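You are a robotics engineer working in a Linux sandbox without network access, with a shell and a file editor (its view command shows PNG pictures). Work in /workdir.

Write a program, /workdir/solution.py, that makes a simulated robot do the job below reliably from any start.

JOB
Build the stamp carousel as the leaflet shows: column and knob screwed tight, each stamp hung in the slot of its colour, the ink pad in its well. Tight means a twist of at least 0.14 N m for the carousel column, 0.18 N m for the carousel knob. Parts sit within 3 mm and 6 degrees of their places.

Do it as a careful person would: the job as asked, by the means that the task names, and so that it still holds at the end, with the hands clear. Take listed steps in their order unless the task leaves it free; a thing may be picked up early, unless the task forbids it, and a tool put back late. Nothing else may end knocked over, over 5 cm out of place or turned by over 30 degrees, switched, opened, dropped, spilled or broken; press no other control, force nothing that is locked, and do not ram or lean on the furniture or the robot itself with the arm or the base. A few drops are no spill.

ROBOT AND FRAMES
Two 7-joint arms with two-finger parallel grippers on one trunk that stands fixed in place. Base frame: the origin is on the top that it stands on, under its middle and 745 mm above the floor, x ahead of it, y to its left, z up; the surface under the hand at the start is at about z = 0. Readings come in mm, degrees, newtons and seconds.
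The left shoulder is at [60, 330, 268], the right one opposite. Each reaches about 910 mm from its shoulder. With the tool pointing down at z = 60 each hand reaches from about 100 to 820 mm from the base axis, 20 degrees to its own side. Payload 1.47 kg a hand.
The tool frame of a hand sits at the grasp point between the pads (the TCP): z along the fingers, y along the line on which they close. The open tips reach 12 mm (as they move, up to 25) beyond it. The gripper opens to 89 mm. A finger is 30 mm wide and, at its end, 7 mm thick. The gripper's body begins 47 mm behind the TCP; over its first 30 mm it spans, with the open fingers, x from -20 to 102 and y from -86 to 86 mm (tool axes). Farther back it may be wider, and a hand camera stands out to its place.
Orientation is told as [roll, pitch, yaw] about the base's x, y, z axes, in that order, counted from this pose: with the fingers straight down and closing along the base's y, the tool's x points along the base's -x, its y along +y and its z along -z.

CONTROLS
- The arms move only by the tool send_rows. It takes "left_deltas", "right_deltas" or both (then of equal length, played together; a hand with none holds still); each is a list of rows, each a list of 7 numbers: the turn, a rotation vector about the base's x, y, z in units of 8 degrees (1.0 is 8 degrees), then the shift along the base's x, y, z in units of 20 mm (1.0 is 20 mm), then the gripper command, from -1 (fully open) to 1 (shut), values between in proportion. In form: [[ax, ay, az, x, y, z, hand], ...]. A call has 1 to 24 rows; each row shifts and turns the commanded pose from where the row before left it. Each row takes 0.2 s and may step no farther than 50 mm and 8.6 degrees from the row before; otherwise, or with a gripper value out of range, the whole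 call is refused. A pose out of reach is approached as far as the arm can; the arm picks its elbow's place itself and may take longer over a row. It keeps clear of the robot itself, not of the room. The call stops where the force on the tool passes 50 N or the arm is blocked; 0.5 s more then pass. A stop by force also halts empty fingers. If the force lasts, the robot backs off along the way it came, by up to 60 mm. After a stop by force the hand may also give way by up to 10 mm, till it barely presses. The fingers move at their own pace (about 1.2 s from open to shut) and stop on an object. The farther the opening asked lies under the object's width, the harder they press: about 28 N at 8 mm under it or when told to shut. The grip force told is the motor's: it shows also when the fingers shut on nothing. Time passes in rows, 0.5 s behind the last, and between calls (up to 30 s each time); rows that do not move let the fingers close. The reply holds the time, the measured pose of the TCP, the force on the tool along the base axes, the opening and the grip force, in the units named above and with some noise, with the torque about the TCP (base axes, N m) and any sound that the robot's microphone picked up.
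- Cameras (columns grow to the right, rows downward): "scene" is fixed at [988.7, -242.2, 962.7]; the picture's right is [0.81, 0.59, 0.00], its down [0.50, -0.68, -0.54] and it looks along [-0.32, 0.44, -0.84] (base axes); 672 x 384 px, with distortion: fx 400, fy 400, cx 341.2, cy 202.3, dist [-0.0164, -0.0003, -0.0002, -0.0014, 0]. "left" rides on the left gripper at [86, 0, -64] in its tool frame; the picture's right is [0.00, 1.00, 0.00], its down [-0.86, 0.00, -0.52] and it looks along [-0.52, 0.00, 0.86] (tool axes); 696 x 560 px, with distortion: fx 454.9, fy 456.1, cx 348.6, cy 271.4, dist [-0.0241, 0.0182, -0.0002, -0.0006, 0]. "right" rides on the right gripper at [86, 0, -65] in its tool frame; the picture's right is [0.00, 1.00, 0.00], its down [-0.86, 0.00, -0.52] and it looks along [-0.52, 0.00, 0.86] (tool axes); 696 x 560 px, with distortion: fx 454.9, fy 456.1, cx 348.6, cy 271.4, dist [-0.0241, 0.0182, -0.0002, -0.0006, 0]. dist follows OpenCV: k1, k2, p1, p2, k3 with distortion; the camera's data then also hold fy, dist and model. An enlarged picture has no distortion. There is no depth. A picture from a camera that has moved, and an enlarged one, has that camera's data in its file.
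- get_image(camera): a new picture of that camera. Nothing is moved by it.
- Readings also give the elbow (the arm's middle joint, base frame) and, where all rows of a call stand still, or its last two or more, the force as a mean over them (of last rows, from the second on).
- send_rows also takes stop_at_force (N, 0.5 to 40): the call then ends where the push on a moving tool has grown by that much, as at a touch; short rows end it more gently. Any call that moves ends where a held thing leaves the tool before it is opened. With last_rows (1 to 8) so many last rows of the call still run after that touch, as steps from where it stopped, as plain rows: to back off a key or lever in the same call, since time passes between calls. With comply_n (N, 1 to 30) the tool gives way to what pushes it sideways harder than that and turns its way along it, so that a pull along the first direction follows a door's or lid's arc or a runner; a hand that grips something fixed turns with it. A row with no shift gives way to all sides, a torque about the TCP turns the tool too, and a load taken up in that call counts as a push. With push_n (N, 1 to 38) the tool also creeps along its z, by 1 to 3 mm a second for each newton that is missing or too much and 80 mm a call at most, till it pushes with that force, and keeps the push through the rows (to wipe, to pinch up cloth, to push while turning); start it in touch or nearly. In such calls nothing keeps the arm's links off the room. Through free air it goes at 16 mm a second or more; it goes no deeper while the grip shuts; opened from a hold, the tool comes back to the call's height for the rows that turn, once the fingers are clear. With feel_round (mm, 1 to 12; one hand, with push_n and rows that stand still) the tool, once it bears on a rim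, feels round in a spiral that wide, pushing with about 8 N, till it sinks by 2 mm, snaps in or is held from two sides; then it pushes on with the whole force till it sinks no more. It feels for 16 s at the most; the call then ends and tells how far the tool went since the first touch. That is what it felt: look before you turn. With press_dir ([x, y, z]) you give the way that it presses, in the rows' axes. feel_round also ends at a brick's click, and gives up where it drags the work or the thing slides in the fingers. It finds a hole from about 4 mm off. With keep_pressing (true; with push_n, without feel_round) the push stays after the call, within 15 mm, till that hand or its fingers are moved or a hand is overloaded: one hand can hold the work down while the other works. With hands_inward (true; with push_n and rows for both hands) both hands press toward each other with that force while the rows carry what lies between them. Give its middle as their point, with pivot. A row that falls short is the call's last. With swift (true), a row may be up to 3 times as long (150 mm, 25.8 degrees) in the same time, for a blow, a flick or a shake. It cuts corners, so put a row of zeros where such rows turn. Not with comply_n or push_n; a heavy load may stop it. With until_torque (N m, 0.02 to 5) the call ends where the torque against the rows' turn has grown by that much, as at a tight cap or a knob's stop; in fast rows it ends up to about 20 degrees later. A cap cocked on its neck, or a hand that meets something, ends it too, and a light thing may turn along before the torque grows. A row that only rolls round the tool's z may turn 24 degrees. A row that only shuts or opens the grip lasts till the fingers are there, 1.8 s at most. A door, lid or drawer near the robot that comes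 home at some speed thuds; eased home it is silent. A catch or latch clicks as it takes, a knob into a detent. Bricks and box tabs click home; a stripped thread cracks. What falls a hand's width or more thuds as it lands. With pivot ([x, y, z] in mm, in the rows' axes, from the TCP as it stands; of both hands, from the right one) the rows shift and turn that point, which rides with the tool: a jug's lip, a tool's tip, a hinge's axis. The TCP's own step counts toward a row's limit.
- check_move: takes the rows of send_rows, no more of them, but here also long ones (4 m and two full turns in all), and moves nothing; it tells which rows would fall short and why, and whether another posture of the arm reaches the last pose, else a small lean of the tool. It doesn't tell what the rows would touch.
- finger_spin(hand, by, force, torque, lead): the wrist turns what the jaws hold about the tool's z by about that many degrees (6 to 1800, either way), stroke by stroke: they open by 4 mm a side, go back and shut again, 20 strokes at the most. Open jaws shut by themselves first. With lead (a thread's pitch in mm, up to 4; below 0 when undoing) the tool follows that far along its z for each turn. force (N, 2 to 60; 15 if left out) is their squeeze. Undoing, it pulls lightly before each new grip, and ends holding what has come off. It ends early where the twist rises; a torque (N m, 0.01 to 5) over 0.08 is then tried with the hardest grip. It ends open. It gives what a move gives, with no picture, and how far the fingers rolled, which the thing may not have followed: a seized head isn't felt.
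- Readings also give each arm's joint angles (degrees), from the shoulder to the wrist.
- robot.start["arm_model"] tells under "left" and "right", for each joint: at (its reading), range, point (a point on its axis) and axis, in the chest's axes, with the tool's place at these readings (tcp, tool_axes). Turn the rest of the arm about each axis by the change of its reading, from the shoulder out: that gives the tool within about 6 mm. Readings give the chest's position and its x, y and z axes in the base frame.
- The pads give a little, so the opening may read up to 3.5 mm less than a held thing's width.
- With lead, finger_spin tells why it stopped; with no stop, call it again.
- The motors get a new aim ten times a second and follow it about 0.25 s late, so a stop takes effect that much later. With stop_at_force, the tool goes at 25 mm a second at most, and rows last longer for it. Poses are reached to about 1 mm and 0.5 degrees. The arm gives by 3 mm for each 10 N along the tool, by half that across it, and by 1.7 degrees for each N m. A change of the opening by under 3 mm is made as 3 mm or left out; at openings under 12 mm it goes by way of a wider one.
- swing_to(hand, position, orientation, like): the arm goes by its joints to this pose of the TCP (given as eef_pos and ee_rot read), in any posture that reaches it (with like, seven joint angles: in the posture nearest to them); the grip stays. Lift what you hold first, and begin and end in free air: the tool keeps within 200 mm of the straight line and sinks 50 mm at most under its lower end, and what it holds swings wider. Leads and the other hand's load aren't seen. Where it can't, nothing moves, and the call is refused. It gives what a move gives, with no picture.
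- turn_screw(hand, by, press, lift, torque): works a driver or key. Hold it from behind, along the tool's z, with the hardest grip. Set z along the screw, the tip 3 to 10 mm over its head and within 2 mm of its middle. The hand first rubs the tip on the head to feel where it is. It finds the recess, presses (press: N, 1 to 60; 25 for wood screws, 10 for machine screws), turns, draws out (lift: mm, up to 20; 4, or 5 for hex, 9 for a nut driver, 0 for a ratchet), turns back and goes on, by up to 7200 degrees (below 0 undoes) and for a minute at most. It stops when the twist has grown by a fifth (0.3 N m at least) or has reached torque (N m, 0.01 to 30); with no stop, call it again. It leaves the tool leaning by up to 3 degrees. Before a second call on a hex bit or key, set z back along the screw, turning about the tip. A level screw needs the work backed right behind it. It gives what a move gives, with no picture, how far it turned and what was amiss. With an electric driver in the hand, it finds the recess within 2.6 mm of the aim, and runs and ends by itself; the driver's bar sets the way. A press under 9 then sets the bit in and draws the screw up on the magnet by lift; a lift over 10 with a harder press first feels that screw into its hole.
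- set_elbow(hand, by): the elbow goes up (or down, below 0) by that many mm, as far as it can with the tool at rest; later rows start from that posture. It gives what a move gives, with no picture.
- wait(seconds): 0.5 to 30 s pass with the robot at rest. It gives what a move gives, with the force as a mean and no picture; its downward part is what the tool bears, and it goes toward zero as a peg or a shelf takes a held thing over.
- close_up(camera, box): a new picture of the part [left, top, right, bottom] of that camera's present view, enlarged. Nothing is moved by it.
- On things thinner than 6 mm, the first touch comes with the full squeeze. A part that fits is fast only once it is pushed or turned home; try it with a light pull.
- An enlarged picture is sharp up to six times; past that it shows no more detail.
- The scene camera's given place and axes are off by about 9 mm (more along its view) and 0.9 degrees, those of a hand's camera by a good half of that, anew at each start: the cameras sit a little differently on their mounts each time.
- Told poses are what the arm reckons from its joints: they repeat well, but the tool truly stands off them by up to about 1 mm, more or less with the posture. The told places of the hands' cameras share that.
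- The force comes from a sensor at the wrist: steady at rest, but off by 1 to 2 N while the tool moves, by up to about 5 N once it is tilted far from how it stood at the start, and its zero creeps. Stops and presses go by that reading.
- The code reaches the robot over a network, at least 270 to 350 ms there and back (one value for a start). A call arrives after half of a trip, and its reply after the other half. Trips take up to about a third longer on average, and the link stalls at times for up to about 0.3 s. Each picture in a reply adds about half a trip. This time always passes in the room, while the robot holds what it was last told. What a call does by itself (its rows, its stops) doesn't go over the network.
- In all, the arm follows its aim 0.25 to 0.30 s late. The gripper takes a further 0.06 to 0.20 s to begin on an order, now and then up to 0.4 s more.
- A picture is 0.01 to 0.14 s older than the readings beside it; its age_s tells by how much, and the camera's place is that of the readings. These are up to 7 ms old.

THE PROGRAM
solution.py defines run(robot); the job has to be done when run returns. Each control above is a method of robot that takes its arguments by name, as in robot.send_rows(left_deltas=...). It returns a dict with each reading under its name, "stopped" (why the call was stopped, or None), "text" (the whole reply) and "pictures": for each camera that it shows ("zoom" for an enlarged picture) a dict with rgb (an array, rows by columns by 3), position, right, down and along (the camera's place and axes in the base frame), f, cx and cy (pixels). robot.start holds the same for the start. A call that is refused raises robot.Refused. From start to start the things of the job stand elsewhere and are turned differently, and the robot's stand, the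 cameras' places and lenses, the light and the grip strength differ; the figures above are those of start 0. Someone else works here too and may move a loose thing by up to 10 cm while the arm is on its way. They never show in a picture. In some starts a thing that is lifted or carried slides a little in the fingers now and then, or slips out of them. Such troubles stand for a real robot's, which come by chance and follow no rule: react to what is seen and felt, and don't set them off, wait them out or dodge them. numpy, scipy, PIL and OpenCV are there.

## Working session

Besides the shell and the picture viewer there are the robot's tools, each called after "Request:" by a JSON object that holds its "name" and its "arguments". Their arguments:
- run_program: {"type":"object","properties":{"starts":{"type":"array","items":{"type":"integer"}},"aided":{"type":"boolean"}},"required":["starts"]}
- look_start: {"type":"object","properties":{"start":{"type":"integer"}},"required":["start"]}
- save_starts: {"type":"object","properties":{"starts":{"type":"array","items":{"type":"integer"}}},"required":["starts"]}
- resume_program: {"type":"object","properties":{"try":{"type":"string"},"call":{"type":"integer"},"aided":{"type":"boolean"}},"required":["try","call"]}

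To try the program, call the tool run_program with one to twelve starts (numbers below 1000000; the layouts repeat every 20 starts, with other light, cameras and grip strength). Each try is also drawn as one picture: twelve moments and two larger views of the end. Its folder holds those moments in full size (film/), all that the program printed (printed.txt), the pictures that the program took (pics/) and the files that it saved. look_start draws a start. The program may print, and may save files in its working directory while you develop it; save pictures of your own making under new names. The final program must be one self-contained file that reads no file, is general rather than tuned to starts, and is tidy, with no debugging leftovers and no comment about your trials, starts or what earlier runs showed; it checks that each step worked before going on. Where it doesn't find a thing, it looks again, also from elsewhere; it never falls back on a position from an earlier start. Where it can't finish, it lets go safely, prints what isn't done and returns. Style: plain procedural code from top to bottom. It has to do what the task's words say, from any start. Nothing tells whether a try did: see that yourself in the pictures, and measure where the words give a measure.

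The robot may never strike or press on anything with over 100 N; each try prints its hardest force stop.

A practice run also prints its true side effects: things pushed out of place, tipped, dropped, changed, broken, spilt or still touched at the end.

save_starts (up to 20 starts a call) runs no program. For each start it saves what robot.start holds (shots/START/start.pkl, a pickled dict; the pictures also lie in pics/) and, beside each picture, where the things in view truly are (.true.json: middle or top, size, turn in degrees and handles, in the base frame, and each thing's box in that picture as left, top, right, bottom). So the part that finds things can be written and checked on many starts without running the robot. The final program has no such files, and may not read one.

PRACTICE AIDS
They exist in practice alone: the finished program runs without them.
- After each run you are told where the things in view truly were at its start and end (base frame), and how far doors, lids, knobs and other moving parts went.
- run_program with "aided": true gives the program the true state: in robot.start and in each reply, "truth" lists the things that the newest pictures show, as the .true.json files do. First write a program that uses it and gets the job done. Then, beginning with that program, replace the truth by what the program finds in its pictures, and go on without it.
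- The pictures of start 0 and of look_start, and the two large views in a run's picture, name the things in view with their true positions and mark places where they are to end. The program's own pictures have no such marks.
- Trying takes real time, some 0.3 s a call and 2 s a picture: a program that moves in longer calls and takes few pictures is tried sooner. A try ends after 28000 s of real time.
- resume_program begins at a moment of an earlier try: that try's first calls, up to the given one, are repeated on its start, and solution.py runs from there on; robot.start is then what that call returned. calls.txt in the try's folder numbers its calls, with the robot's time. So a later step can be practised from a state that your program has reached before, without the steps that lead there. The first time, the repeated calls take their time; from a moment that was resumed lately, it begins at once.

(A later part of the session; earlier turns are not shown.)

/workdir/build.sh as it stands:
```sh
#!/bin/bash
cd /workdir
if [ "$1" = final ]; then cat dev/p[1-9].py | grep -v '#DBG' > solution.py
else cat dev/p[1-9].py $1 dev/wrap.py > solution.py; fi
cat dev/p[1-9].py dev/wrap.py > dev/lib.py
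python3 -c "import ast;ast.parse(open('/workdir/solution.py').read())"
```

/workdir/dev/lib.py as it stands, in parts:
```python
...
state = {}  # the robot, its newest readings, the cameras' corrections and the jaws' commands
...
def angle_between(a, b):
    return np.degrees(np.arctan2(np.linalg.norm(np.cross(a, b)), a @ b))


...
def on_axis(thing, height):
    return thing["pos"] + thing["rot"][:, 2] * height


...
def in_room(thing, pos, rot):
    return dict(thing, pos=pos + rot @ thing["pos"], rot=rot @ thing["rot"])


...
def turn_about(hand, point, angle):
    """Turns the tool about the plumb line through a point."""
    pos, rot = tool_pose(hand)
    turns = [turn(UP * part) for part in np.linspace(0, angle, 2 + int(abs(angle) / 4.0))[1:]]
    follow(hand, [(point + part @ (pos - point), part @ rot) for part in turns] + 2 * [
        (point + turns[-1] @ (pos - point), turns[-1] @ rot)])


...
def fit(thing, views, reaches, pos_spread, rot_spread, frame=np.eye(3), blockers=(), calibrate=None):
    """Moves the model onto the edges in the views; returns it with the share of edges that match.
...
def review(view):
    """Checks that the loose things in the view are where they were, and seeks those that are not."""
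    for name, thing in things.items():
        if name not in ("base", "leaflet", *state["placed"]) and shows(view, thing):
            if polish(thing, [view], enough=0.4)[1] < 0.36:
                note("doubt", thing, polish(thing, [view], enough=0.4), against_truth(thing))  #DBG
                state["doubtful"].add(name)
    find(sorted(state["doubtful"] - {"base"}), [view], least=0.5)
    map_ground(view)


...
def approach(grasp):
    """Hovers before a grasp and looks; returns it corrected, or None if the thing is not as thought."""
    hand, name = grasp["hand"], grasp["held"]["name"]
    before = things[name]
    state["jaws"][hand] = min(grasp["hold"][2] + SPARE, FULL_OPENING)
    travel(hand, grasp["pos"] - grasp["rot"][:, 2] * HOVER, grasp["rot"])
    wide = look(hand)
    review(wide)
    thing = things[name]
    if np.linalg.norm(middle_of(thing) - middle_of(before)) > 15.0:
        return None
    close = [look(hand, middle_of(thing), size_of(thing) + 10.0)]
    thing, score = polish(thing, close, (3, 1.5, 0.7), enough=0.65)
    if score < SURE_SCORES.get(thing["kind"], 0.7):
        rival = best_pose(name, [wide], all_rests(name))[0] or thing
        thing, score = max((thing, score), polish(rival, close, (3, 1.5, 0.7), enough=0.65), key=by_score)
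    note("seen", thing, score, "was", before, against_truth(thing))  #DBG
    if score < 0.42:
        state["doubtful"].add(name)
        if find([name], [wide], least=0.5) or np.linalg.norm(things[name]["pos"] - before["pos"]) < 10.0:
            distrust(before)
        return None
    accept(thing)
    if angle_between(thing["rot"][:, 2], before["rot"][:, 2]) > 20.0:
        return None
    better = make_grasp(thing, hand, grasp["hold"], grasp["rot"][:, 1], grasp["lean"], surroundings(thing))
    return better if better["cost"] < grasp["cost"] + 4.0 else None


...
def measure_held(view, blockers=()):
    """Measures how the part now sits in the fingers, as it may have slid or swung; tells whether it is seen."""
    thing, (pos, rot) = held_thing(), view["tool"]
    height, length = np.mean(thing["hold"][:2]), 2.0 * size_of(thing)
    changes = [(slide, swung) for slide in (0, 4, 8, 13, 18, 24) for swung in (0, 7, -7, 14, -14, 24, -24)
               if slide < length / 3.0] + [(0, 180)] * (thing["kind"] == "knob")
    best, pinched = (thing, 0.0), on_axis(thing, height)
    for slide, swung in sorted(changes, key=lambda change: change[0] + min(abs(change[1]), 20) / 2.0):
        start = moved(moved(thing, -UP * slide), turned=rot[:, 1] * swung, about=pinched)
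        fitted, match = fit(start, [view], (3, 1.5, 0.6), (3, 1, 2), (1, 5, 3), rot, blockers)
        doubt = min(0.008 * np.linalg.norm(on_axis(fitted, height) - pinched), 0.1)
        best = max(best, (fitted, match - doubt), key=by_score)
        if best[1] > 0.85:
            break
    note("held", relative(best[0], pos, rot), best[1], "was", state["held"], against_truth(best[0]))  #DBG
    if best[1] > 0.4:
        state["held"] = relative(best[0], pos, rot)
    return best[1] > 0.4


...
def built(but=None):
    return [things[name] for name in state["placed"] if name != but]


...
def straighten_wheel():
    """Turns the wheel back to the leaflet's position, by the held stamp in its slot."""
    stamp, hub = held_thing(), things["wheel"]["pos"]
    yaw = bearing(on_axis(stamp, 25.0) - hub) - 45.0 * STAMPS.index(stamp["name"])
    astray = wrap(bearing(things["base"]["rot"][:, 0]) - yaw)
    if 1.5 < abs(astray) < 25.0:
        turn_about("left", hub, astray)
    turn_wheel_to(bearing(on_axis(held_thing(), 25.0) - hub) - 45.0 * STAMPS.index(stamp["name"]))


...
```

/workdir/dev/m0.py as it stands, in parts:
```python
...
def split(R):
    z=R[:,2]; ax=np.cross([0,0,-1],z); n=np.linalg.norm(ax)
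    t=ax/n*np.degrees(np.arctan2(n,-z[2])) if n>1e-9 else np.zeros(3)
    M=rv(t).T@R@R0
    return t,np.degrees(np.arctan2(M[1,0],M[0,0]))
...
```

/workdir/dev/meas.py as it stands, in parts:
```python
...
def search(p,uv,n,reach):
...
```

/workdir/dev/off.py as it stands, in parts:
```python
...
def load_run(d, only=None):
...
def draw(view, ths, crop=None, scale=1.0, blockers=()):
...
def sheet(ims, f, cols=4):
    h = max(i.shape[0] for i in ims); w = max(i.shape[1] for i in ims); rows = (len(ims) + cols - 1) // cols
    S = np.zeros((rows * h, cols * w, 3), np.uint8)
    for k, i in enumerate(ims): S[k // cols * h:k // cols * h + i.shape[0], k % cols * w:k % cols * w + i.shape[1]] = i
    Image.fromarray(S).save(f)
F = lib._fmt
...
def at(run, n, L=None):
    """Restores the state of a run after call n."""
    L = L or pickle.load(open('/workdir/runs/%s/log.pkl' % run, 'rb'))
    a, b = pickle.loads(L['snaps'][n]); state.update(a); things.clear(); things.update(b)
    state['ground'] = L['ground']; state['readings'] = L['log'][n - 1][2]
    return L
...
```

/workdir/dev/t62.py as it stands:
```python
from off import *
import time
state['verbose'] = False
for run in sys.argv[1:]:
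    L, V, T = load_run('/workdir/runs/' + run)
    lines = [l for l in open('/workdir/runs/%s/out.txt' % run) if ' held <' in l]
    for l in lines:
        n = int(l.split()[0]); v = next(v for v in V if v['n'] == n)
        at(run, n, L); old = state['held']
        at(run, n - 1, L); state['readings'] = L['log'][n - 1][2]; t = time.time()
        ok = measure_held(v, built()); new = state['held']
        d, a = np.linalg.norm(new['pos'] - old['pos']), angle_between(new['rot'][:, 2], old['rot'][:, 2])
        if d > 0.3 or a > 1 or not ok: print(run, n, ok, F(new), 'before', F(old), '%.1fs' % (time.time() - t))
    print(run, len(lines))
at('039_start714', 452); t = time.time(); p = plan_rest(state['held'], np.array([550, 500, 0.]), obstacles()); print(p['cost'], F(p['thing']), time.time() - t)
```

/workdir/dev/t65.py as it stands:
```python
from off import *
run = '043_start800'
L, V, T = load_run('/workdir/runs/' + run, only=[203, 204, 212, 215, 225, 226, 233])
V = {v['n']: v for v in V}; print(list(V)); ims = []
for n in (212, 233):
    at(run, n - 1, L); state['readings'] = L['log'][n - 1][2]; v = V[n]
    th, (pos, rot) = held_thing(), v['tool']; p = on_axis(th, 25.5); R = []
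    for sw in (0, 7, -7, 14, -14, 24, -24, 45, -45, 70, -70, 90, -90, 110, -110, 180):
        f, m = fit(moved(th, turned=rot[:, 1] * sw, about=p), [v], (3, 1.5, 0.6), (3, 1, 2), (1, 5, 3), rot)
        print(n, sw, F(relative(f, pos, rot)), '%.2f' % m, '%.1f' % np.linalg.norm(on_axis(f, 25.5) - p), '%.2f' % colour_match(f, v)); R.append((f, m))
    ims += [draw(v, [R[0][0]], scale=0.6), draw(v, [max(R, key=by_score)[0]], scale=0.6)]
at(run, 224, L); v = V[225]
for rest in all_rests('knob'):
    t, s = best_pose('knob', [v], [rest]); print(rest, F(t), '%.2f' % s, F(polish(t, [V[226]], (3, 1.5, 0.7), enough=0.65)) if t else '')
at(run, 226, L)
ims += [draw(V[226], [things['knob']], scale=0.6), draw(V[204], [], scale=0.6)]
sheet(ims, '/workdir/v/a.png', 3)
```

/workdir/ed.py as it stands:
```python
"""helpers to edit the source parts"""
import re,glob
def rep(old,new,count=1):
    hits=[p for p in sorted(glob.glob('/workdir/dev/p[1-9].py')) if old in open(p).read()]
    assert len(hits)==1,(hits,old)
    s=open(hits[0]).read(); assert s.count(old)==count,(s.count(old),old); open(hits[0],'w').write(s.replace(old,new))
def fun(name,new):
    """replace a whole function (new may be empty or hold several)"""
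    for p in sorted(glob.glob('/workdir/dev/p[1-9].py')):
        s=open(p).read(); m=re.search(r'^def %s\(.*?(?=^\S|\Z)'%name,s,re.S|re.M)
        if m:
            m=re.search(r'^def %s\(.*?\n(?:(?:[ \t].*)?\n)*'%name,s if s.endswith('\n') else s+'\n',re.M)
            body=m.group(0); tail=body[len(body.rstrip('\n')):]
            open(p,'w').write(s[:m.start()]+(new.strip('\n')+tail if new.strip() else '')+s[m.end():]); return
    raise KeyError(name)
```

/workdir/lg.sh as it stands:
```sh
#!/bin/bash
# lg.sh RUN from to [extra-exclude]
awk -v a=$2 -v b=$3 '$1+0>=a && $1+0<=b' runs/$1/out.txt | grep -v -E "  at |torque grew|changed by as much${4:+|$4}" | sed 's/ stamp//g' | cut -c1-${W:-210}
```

```bash
cd /workdir && mkdir -p bak043 && cp dev/p[1-9].py bak043/ && python3 - <<'E'
from ed import *
rep('''    if 1.5 < abs(astray) < 25.0:
        turn_about("left", hub, astray)''','''    if abs(astray) > 1.5:
        turn_about("left", hub, np.clip(astray, -20.0, 20.0))''')
E
./build.sh; ls runs | tail -30; cd dev && time python3 t65.py 2>&1 | cut -c1-170
```

```text
038_start712
038_start714
038_start715
038_start717
038_start718
039_start704
039_start714
039_start717
040_start717
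041_start717
042_start801
042_start804
042_start805
042_start808
042_start810
042_start811
042_start812
042_start813
042_start814
042_start817
043_start800
043_start802
043_start803
043_start806
043_start807
043_start809
043_start815
043_start816
043_start818
043_start819
[7, 26, 203, 204, 212, 215, 225, 226, 233]
212 0 <knob [-5.4 0.6 40.5] t166.6>3 y46.5> 0.79 1.5 0.73
212 7 <knob [-5.4 0.5 40.6] t166.8>3 y46.8> 0.80 1.5 0.73
212 -7 <knob [-5.5 0.6 40.5] t166.4>2 y46.4> 0.82 1.5 0.73
212 14 <knob [-3.7 0.4 40.5] t170.2>6 y46.5> 0.72 1.8 0.71
212 -14 <knob [-11.5 0.2 34.9] t144.7>3 y53.1> 0.84 4.1 0.70
212 24 <knob [-2.1 0.2 40.5] t173.3>11 y46.4> 0.75 2.0 0.70
212 -24 <knob [-14.1 0.3 34.2] t140.1>3 y54.6> 0.89 3.2 0.71
212 45 <knob [12.1 0.7 36.9] t152.3>180 y48.3> 0.38 2.6 0.50
212 -45 <knob [-17.9 0.3 29.1] t127.8>2 y59.9> 0.93 4.0 0.70
212 70 <knob [22.3 -0.1 32.2] t131.3>178 y54.7> 0.27 3.3 0.41
212 -70 <knob [-22.7 -0.4 15.2] t92.4>3 y90.5> 0.53 3.8 0.64
212 90 <knob [24.7 0.1 20.3] t99.3>179 y79.8> 0.32 1.3 0.57
212 -90 <knob [-27.3 -0.7 10.3] t75.5>2 y105.6> 0.48 3.0 0.51
212 110 <knob [25.8 -0.7 13.8] t84.7>176 y91.6> 0.43 1.4 0.61
212 -110 <knob [-19.3 0.3 1.6] t54.2>0 y120.4> 0.41 1.2 0.45
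212 180 <knob [6.8 0.4 -9.5] t13.2>176 y133.2> 0.56 1.9 0.59
233 0 <knob [-0.0 0.7 41.2] t177.2>34 y-13.9> 0.55 2.2 0.42
233 7 <knob [5.7 0.5 39.7] t171.0>166 y-16.9> 0.53 3.6 0.46
233 -7 <knob [-0.6 1.0 40.6] t173.4>7 y-13.9> 0.46 3.2 0.42
233 14 <knob [5.8 0.6 39.8] t170.6>167 y-16.7> 0.52 3.5 0.46
233 -14 <knob [-9.6 1.2 40.2] t154.9>-3 y-18.0> 0.68 1.2 0.44
233 24 <knob [13.4 0.8 40.3] t154.7>177 y-17.6> 0.49 2.3 0.42
233 -24 <knob [-12.7 0.2 40.7] t151.1>1 y-15.5> 0.66 1.0 0.45
233 45 <knob [18.1 1.8 34.4] t132.9>-178 y-19.0> 0.50 1.1 0.39
233 -45 <knob [-21.0 0.7 37.3] t134.6>-1 y-20.6> 0.77 3.6 0.45
233 70 <knob [25.0 1.9 23.2] t105.8>-179 y-42.0> 0.54 1.6 0.45
233 -70 <knob [-24.0 -0.0 21.5] t99.6>2 y-54.5> 0.58 1.0 0.42
233 90 <knob [22.6 2.4 16.8] t83.5>-176 y-110.5> 0.87 3.5 0.51
233 -90 <knob [-29.2 -0.6 22.3] t94.6>3 y-70.1> 0.68 4.8 0.42
233 110 <knob [21.1 2.0 12.5] t72.6>-177 y-136.3> 0.62 4.2 0.46
233 -110 <knob [-25.2 0.1 10.1] t66.1>2 y-146.3> 0.50 3.4 0.41
233 180 <knob [1.3 0.4 -6.6] t7.1>174 y-166.1> 0.50 2.3 0.38
(0, 4) <knob [500.2 -74.5 0.0] t0.0>-36 y0.3> 0.45 [<knob [499.8 -74.5 0.0] t0.0>-51 y-0.5> 0.47]
(180, 4) <knob [495.5 -73.5 39.2] t180.0>51 y-179.8> 0.38 [<knob [495.4 -73.5 39.2] t180.0>-34 y177.6> 0.45]
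(180, 18) <knob [500.4 -74.8 48.5] t180.0>155 y-179.0> 0.38 [<knob [500.1 -74.8 48.5] t180.0>172 y176.9> 0.45]
(70, 6) <knob [475.9 -64.6 6.2] t70.0>-23 y-17.2> 0.38 [<knob [476.0 -64.0 6.2] t70.0>-26 y11.6> 0.42]
(94, 6) <knob [500.7 -53.8 12.6] t87.2>-110 y-175.8> 0.37 [<knob [502.1 -55.9 15.8] t94.0>-113 y125.1> 0.33]
(0, 18) <knob [511.0 -79.2 17.3] t0.0>171 y-1.3> 0.34 [<knob [504.7 -75.9 8.0] t0.0>119 y2.0> 0.46]
real	0m8.301s
user	0m7.154s
sys	0m0.238s
```

```bash
cd /workdir && W=200 ./lg.sh 043_start800 195 250 ' at ' | head -50; grep -h ' seen <knob' runs/04[23]_*/out.txt | cut -c1-200 | head -60
```

```text
195 483s lowered 7.65 1.65 [-0.1 0.3 0.9] 
199 488s in place? <dish [496.9 190.4 123.0] t0.1>-126 y13.8> 0.98 0.77 2.01 [0.1 0.4 2.0] 
199 488s found <dish [496.8 190.0 123.0] t0.0>-25 y13.6> 
199 488s plan knob relay right [20 31 27.40 8.50] 15 0.61 [715.8 -183.8 41.3] [-135.00 [10.6 -10.6 0.0]]
201 497s    >> set_elbow right hand out of reach, approached as far as the arm can: row 1
204 501s seen <knob [717.8 -182.3 -0.0] t0.0>-131 y0.1> 1.16 was <knob [718.8 -180.8 0.0] t0.0>38 y0.1> 
204 501s found <knob [717.8 -182.3 -0.0] t0.0>-131 y0.1> 
207 509s gripped knob 0.00 27.70 27.60
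209 512s rest <knob [516.0 -78.0 0.0] t0.0>100 y55.0> 4.03 [-80.00 [14.6 2.5 -0.0]]
210 514s    >> set_elbow right hand out of reach, approached as far as the arm can: row 1
212 518s held <knob [-14.1 0.3 34.2] t140.1>3 y54.6> 0.87 was <knob [-6.2 -0.3 41.4] t165.2>0 y46.0> 
212 518s rest <knob [516.0 -78.0 0.0] t0.0>-23 y-67.1> 4.84 [160.00 [-15.4 -36.8 0.0]]
215 527s held <knob [-14.1 0.0 33.7] t139.6>2 y54.1> 0.86 was <knob [-14.1 0.3 34.2] t140.1>3 y54.6> 
218 533s touch 37.30 <knob [515.7 -77.7 11.3] t0.3>5 y-66.5> [0.5 -1.1 0.1]
221 538s plan knob direct left [20 31 27.40 8.50] 0 0.01 [515.9 -77.7 53.1] [165.00 [-0.0 0.3 0.0]]
222 540s    >> set_elbow right hand out of reach, approached as far as the arm can: row 1
225 549s doubt <knob [515.7 -77.7 11.3] t0.3>5 y-66.5> [<knob [515.3 -77.4 8.0] t0.0>-12 y-66.8> 0.35] 
225 549s not found [[knob [<knob [500.2 -74.5 0.0] t0.0>-36 y0.3> 0.45]]]
226 549s seen <knob [499.8 -74.5 0.0] t0.0>-51 y-0.5> 0.47 was <knob [515.7 -77.7 11.3] t0.3>5 y-66.5> 
226 549s found <knob [499.8 -74.5 0.0] t0.0>-51 y-0.5> 
229 559s gripped knob 0.00 27.70 28.30
233 567s held <knob [-13.0 0.2 40.9] t151.0>1 y-15.5> 0.67 was <knob [0.1 0.9 43.2] t179.8>0 y-14.4> 
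233 567s column <column [496.5 189.7 18.0] t0.0>-148 y13.6> 0.87 [-0.3 -0.3 -0.0]
233 567s found <base [540.2 200.2 0.0] t0.0>-25 y13.6> 
235 572s held <knob [-23.8 0.3 32.4] t127.4>1 y-22.0> 0.70 was <knob [-13.0 0.2 40.9] t151.0>1 y-15.5> 
235 572s column <column [496.5 189.7 18.0] t0.0>-25 y13.6> 0.00 [0.0 0.0 -0.0]
236 572s base <base [540.2 201.6 0.0] t0.0>-32 y13.5> 1.00 [-0.0 1.4 -0.0]
236 572s found <base [540.2 201.6 0.0] t0.0>-32 y13.5> 
238 576s held <knob [-23.7 0.1 31.6] t125.7>0 y-22.9> 0.80 was <knob [-23.8 0.3 32.4] t127.4>1 y-22.0> 
238 576s column <column [496.5 191.1 18.0] t0.0>-32 y13.5> 0.00 [0.0 0.0 -0.0]
239 576s base <base [540.2 202.1 0.0] t0.0>-33 y13.6> 1.00 [0.0 0.4 -0.0]
239 576s found <base [540.2 202.1 0.0] t0.0>-33 y13.6> 
241 583s lowered 0.00 -6.22 [0.6 0.3 -0.1] 
241 583s TROUBLE the knob does not come to bear on its seat
243 586s rest <knob [444.0 -90.0 0.0] t0.0>-120 y-106.3> 8.51 [60.00 [-46.9 27.5 0.0]]
245 590s held <knob [-23.8 0.1 31.9] t126.9>1 y-21.6> 0.79 was <knob [-23.7 0.1 31.6] t125.7>0 y-22.9> 
247 597s touch 23.90 <knob [444.3 -89.8 -2.0] t0.2>-65 y-106.9> [0.6 1.1 0.2]
177 441s seen <knob [715.4 -146.5 -0.0] t0.0>-15 y0.5> 1.17 was <knob [714.5 -145.0 2.1] t0.2>-52 y-0.1> 
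193 476s seen <knob [483.9 -57.7 8.0] t0.0>174 y-25.3> 1.03 was <knob [484.0 -58.3 7.7] t0.2>4 y-25.3> 
169 408s seen <knob [684.9 -241.9 31.2] t180.0>28 y-180.0> 1.05 was <knob [685.0 -241.7 31.2] t180.0>78 y-179.9> 
186 449s seen <knob [534.3 -35.2 23.8] t94.0>100 y13.7> 1.15 was <knob [535.8 -37.7 21.8] t89.7>99 y9.0> 
202 482s seen <knob [478.7 -92.6 8.0] t0.0>174 y105.1> 1.14 was <knob [480.4 -90.7 9.0] t0.4>0 y105.5> 
189 470s seen <knob [717.9 -58.2 -0.0] t0.0>-38 y-0.1> 1.20 was <knob [717.1 -56.8 0.0] t0.0>-36 y-0.1> 
184 442s seen <knob [685.7 -68.6 8.0] t0.0>-17 y-3.8> 1.15 was <knob [686.3 -69.2 8.0] t0.0>-81 y-0.1> 
221 540s seen <knob [666.9 -48.2 8.0] t0.0>-144 y0.3> 1.18 was <knob [667.6 -47.8 8.0] t0.0>-26 y0.1> 
167 405s seen <knob [676.1 -63.3 8.0] t0.0>-26 y-1.1> 1.22 was <knob [678.0 -64.4 8.0] t0.0>36 y0.6> 
170 422s seen <knob [697.1 -145.7 -0.0] t0.0>-154 y-1.2> 1.11 was <knob [698.1 -144.6 0.0] t0.0>8 y-0.1> 
186 457s seen <knob [482.5 -56.0 8.0] t0.0>121 y24.7> 1.12 was <knob [483.2 -56.0 8.8] t0.2>112 y24.3> 
170 426s seen <knob [746.8 -169.6 31.2] t180.0>-14 y180.0> 1.15 was <knob [747.3 -170.4 32.7] t179.6>-28 y-179.9> 
189 473s seen <knob [493.9 -50.9 23.5] t70.0>100 y136.5> 0.50 was <knob [496.5 -61.3 27.6] t90.1>100 y-169.9> 
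193 496s seen <knob [493.6 -51.7 14.2] t70.0>98 y119.5> 1.02 was <knob [493.9 -50.9 23.5] t70.0>100 y136.5> 
211 537s seen <knob [472.6 -59.4 14.2] t70.0>111 y125.9> 0.91 was <knob [484.7 -52.3 10.6] t0.1>-64 y107.8> 
215 557s seen <knob [473.1 -59.9 14.2] t70.0>111 y121.8> 1.20 was <knob [472.6 -59.4 14.2] t70.0>111 y125.9> 
233 598s seen <knob [534.8 -33.6 8.0] t0.0>162 y103.8> 1.11 was <knob [535.7 -33.9 8.7] t0.1>10 y103.4> 
193 462s seen <knob [669.5 -47.2 8.0] t0.0>-12 y0.1> 1.17 was <knob [669.8 -45.9 8.0] t0.0>8 y0.2> 
201 496s seen <knob [635.4 -131.8 8.0] t0.0>-72 y-1.3> 1.18 was <knob [635.9 -133.0 8.0] t0.0>41 y-0.2> 
204 501s seen <knob [717.8 -182.3 -0.0] t0.0>-131 y0.1> 1.16 was <knob [718.8 -180.8 0.0] t0.0>38 y0.1> 
226 549s seen <knob [499.8 -74.5 0.0] t0.0>-51 y-0.5> 0.47 was <knob [515.7 -77.7 11.3] t0.3>5 y-66.5> 
256 616s seen <knob [446.1 -87.6 39.2] t180.0>122 y179.9> 1.06 was <knob [444.3 -89.8 -2.0] t0.2>-65 y-106.9> 
262 646s seen <knob [446.7 -88.2 39.2] t180.0>144 y-179.3> 1.05 was <knob [446.1 -87.6 39.2] t180.0>122 y179.9> 
282 694s seen <knob [454.4 -157.3 14.2] t70.0>78 y46.0> 0.54 was <knob [455.3 -162.3 23.7] t89.9>80 y-10.1> 
285 705s seen <knob [455.0 -157.1 23.8] t94.0>80 y-26.0> 0.88 was <knob [454.4 -157.3 14.2] t70.0>78 y46.0> 
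288 714s seen <knob [455.5 -156.8 23.8] t94.0>80 y-25.4> 1.15 was <knob [455.0 -157.1 23.8] t94.0>80 y-26.0> 
305 751s seen <knob [478.2 -54.8 8.0] t0.0>112 y0.8> 1.17 was <knob [482.3 -52.4 8.4] t0.9>60 y-153.5> 
210 523s seen <knob [603.0 -101.1 8.0] t0.0>-87 y-0.6> 1.19 was <knob [602.8 -100.1 8.0] t0.0>38 y0.0> 
198 490s seen <knob [677.7 -63.4 8.0] t0.0>4 y0.2> 1.17 was <knob [679.1 -64.3 8.0] t0.0>32 y0.0> 
171 427s seen <knob [591.2 -58.6 8.0] t0.0>163 y0.0> 1.11 was <knob [592.5 -58.4 8.0] t0.0>65 y0.0> 
190 474s seen <knob [631.4 -74.0 8.0] t0.0>-32 y0.0> 1.20 was <knob [633.1 -74.1 8.0] t0.0>22 y-0.1> 
201 495s seen <knob [618.8 -91.1 8.0] t0.0>-1 y0.5> 1.17 was <knob [619.8 -90.9 8.0] t0.0>49 y0.2> 
178 437s seen <knob [714.5 -74.3 -0.0] t0.0>79 y2.2> 1.13 was <knob [715.3 -73.7 0.9] t0.2>-172 y-0.2> 
196 477s seen <knob [532.3 -35.5 8.0] t0.0>123 y72.5> 1.14 was <knob [532.7 -36.5 7.7] t0.4>104 y72.2> 
187 447s seen <knob [679.7 -56.4 8.0] t0.0>-16 y-0.1> 1.21 was <knob [681.7 -58.9 8.0] t0.0>61 y-0.2> 
173 431s seen <knob [682.1 -33.6 14.2] t70.0>-156 y-158.8> 1.15 was <knob [682.8 -33.3 14.2] t70.0>-158 y-160.8> 
188 464s seen <knob [483.0 -50.0 8.0] t0.0>141 y-140.5> 1.15 was <knob [484.4 -49.8 9.3] t0.6>129 y-141.2> 
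192 472s seen <knob [687.6 -47.3 8.0] t0.0>-62 y-0.6> 1.15 was <knob [687.7 -46.8 8.0] t0.0>15 y0.7> 
```

```bash
cd /workdir && python3 - <<'E'
import re,glob,numpy as np
R=[]
for f in sorted(glob.glob('runs/0[34][0-9]_*/out.txt')):
    for l in open(f):
        m=re.search(r'^(\d+) \S+ held <([a-z ]+) \[([^\]]+)\] t([\d.]+)>(-?\d+) y\S+> ([\d.-]+) was <[a-z ]+ \[([^\]]+)\] t([\d.]+)>(-?\d+)',l)
        if m:
            def ax(t,a):
                t,a=np.radians(float(t)),np.radians(float(a)); return np.array([np.sin(t)*np.cos(a),np.sin(t)*np.sin(a),np.cos(t)])
            a=np.degrees(np.arccos(np.clip(ax(m[4],m[5])@ax(m[8],m[9]),-1,1)))
            d=np.linalg.norm(np.array(m[3].split(),float)-np.array(m[7].split(),float))
            R.append((f[5:-8],m[1],m[2],a,d,float(m[6]),m[4],m[8]))
print(len(R))
for r in R:
    if r[3]>9: print('%s %s %s swing %.0f shift %.0f score %.2f t %s was %s'%r)
E
```

```text
1377
033_start409 425 blue stamp swing 28 shift 26 score 0.77 t 139.6 was 167.9
033_start413 199 knob swing 179 shift 50 score 0.97 t 125.9 was 54.9
033_start413 228 knob swing 178 shift 51 score 0.96 t 125.2 was 55.1
039_start714 452 orange stamp swing 18 shift 5 score 0.89 t 42.6 was 60.9
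043_start800 212 knob swing 25 shift 11 score 0.87 t 140.1 was 165.2
043_start800 233 knob swing 29 shift 13 score 0.67 t 151.0 was 179.8
043_start800 235 knob swing 24 shift 14 score 0.70 t 127.4 was 151.0
```

```bash
cd /workdir && python3 - <<'E'
import re,glob,numpy as np,collections
R=collections.defaultdict(list)
for f in sorted(glob.glob('runs/03[3-9]_*/out.txt')+glob.glob('runs/04[23]_*/out.txt')):
    for l in open(f):
        m=re.search(r'^(\d+) \S+ seen <([a-z ]+) \[([^\]]+)\] t([\d.]+)>(-?\d+) y\S+> ([\d.-]+) was <[a-z ]+ \[([^\]]+)\] t([\d.]+)',l)
        if m: R[m[2].split()[-1]].append((float(m[6]),f[5:-8],m[1],m[2],m[4],m[8]))
for k,v in R.items():
    s=np.array([x[0] for x in v]); print(k,len(s),np.percentile(s,[0,2,5,10,50]).round(2))
    for x in sorted(v):
        if x[0]<0.7: print('   ',x)
E
```

```text
column 48 [0.67 0.68 0.7  0.72 0.83]
    (0.67, '033_start403', '83', 'column', '90.0', '90.0')
    (0.68, '043_start816', '36', 'column', '0.0', '0.0')
ring 43 [1.08 1.08 1.1  1.1  1.14]
wheel 47 [0.92 0.94 1.02 1.04 1.1 ]
sleeve 51 [0.82 0.85 0.89 0.92 1.05]
dish 67 [0.72 0.75 0.81 0.88 0.96]
knob 76 [0.47 0.52 0.9  1.02 1.15]
    (0.47, '043_start800', '226', 'knob', '0.0', '0.3')
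    (0.5, '042_start813', '189', 'knob', '70.0', '90.1')
    (0.54, '043_start800', '282', 'knob', '70.0', '89.9')
stamp 533 [0.01 0.7  0.84 0.93 1.08]
    (0.01, '043_start816', '557', 'orange stamp', '94.0', '94.0')
    (0.26, '033_start413', '824', 'red stamp', '94.0', '94.0')
    (0.34, '033_start413', '626', 'red stamp', '94.0', '0.0')
    (0.37, '033_start413', '639', 'red stamp', '94.0', '0.0')
    (0.51, '042_start810', '526', 'yellow stamp', '67.3', '66.0')
    (0.59, '033_start413', '609', 'red stamp', '94.0', '0.0')
    (0.62, '033_start413', '592', 'red stamp', '94.0', '0.0')
    (0.64, '033_start410', '478', 'green stamp', '94.0', '94.0')
    (0.65, '036_start517', '469', 'green stamp', '94.0', '94.0')
    (0.66, '033_start402', '410', 'purple stamp', '94.0', '94.0')
    (0.67, '033_start410', '465', 'green stamp', '94.0', '94.0')
pad 61 [0.85 1.01 1.02 1.19 1.23]
```

```bash
cd /workdir && python3 - <<'E'
from ed import *
rep('''        doubt = min(0.008 * np.linalg.norm(on_axis(fitted, height) - pinched), 0.1)
        best = max(best, (fitted, match - doubt), key=by_score)''','''        doubt = (0.008 * np.linalg.norm(on_axis(fitted, height) - pinched)
                 + 0.005 * angle_between(fitted["rot"][:, 2], thing["rot"][:, 2]))
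        best = max(best, (fitted, match - min(doubt, 0.17)), key=by_score)''')
rep('''    if score < 0.42:
        state["doubtful"].add(name)''','''    if score < (0.42 if name in state["refuted"] else 0.58):''' + '''
        state["doubtful"].add(name)''')
E
./build.sh; ls runs/033_start413/pics 2>/dev/null | wc -l;  ls runs/033_start409/pics 2>/dev/null | wc -l; cd dev; time python3 t62.py 039_start714 043_start800 042_start810 042_start813 042_start804 043_start816 2>&1 | cut -c1-190
```

```text
0
0
039_start714 389 True <pink stamp [0.1 0.4 65.9] t178.9>174 y30.4> before <pink stamp [-0.3 0.4 66.4] t179.0>166 y30.4> 2.2s
039_start714 452 True <orange stamp [44.5 0.6 -5.9] t60.7>-180 y-3.6> before <orange stamp [43.8 0.4 -8.5] t42.6>179 y-3.2> 0.3s
039_start714 16
043_start800 212 True <knob [-5.5 0.6 40.5] t166.4>2 y46.4> before <knob [-14.1 0.3 34.2] t140.1>3 y54.6> 1.5s
043_start800 233 True <knob [-9.6 1.2 40.2] t154.9>-3 y-18.0> before <knob [-13.0 0.2 40.9] t151.0>1 y-15.5> 1.5s
043_start800 235 True <knob [-19.8 0.2 37.3] t139.5>1 y-17.6> before <knob [-23.8 0.3 32.4] t127.4>1 y-22.0> 1.1s
043_start800 238 True <knob [-23.6 0.2 31.8] t126.2>0 y-23.0> before <knob [-23.7 0.1 31.6] t125.7>0 y-22.9> 0.8s
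043_start800 245 True <knob [-24.0 0.4 31.4] t125.8>1 y-22.7> before <knob [-23.8 0.1 31.9] t126.9>1 y-21.6> 1.8s
043_start800 28
042_start810 324 True <orange stamp [7.0 0.7 13.3] t61.8>-180 y11.7> before <orange stamp [9.3 0.8 9.9] t57.3>-180 y10.3> 0.8s
042_start810 31
042_start813 178 True <knob [9.4 0.6 23.1] t53.3>-180 y121.3> before <knob [15.7 1.3 17.0] t60.7>178 y114.2> 1.7s
042_start813 21
042_start804 20
043_start816 26
55.828367486446155 <orange stamp [551.8 552.4 25.8] t105.0>121 y-53.3> 2.1859028339385986
real	4m4.570s
user	3m2.892s
sys	0m1.984s
```

```bash
cd /workdir/dev && grep -h -E '^(178|324) .* held' ../runs/042_start813/out.txt ../runs/042_start810/out.txt | cut -c1-200; grep -h -E '^(18[0-3]) .* touch' ../runs/042_start813/out.txt; grep -h -E '^(32[4-9]) .* touch' ../runs/042_start810/out.txt; cat > t66.py <<'E'
from off import *
ims=[]
for run,n in (('042_start813',178),('042_start810',324)):
    L, V, T = load_run('/workdir/runs/' + run, only=[n]); v = next(v for v in V if v['n'] == n)
    at(run, n, L); old = state['held']
    at(run, n - 1, L); state['readings'] = L['log'][n - 1][2]
    measure_held(v, built()); new = state['held']
    for h in (old,new):
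        t=in_room(h,*v['tool']); print(F(h), fit(t,[v],(0.6,),1e-3,1e-3)[1]); ims.append(draw(v,[t],scale=0.7))
sheet(ims,'/workdir/v/a.png',4)
E
python3 t66.py
```

```text
178 445s held <knob [15.7 1.3 17.0] t60.7>178 y114.2> 0.78 was <knob [8.3 0.5 20.6] t55.0>180 y119.8> 
178 434s held <sleeve [0.1 0.6 28.6] t179.4>-12 y-44.3> 0.96 was <sleeve [-0.3 0.4 29.3] t179.8>-27 y-44.3> 
324 766s held <orange stamp [9.3 0.8 9.9] t57.3>-180 y10.3> 0.85 was <orange stamp [6.7 0.1 14.2] t61.4>180 y11.3> 
181 452s touch 39.50 <knob [496.5 -61.3 27.6] t90.1>100 y-169.9> [-0.6 0.1 2.5]
327 773s touch 36.90 <orange stamp [599.3 473.6 24.1] t90.3>160 y-106.6> [-0.4 0.3 0.9]
<knob [15.7 1.3 17.0] t60.7>178 y114.2> 0.8372093023255814
<knob [9.4 0.6 23.1] t53.3>-180 y121.3> 0.8
<orange stamp [9.3 0.8 9.9] t57.3>-180 y10.3> 0.8729281767955801
<orange stamp [7.0 0.7 13.3] t61.8>-180 y11.7> 0.9234449760765551
```

View /workdir/v/a.png

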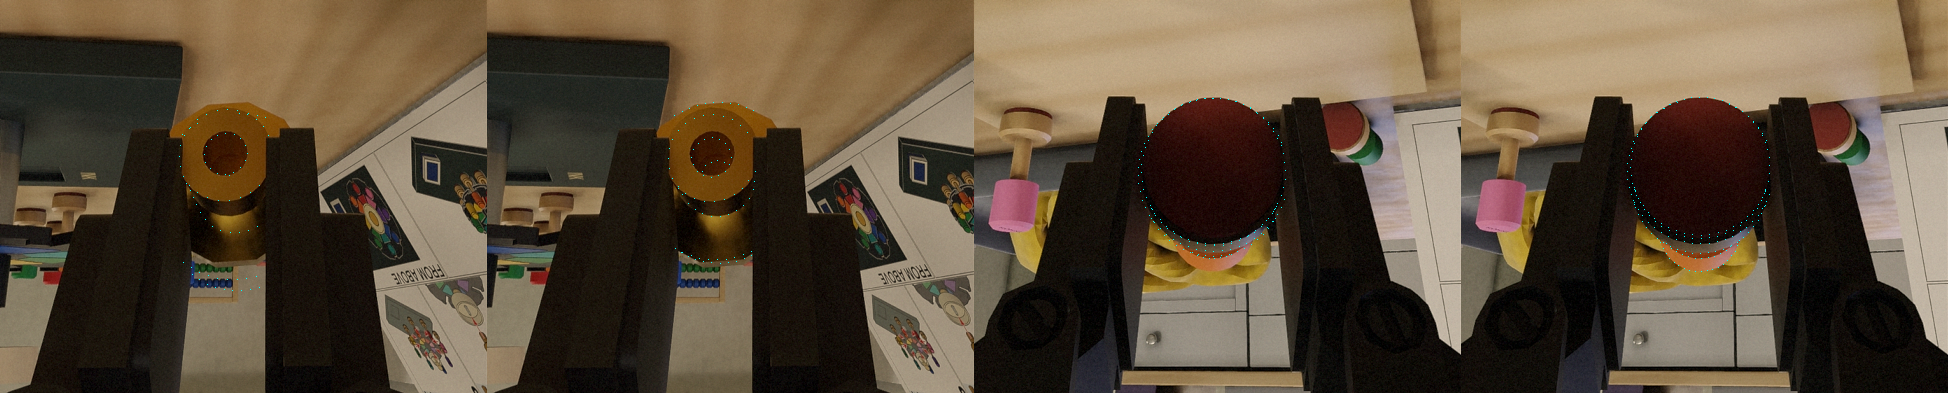

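```bash
cd /workdir && df -h /workdir | tail -1 && du -sh runs
```

```text
/dev/vda        252G  5.5G   76G   7% /
3.2G	runs
```

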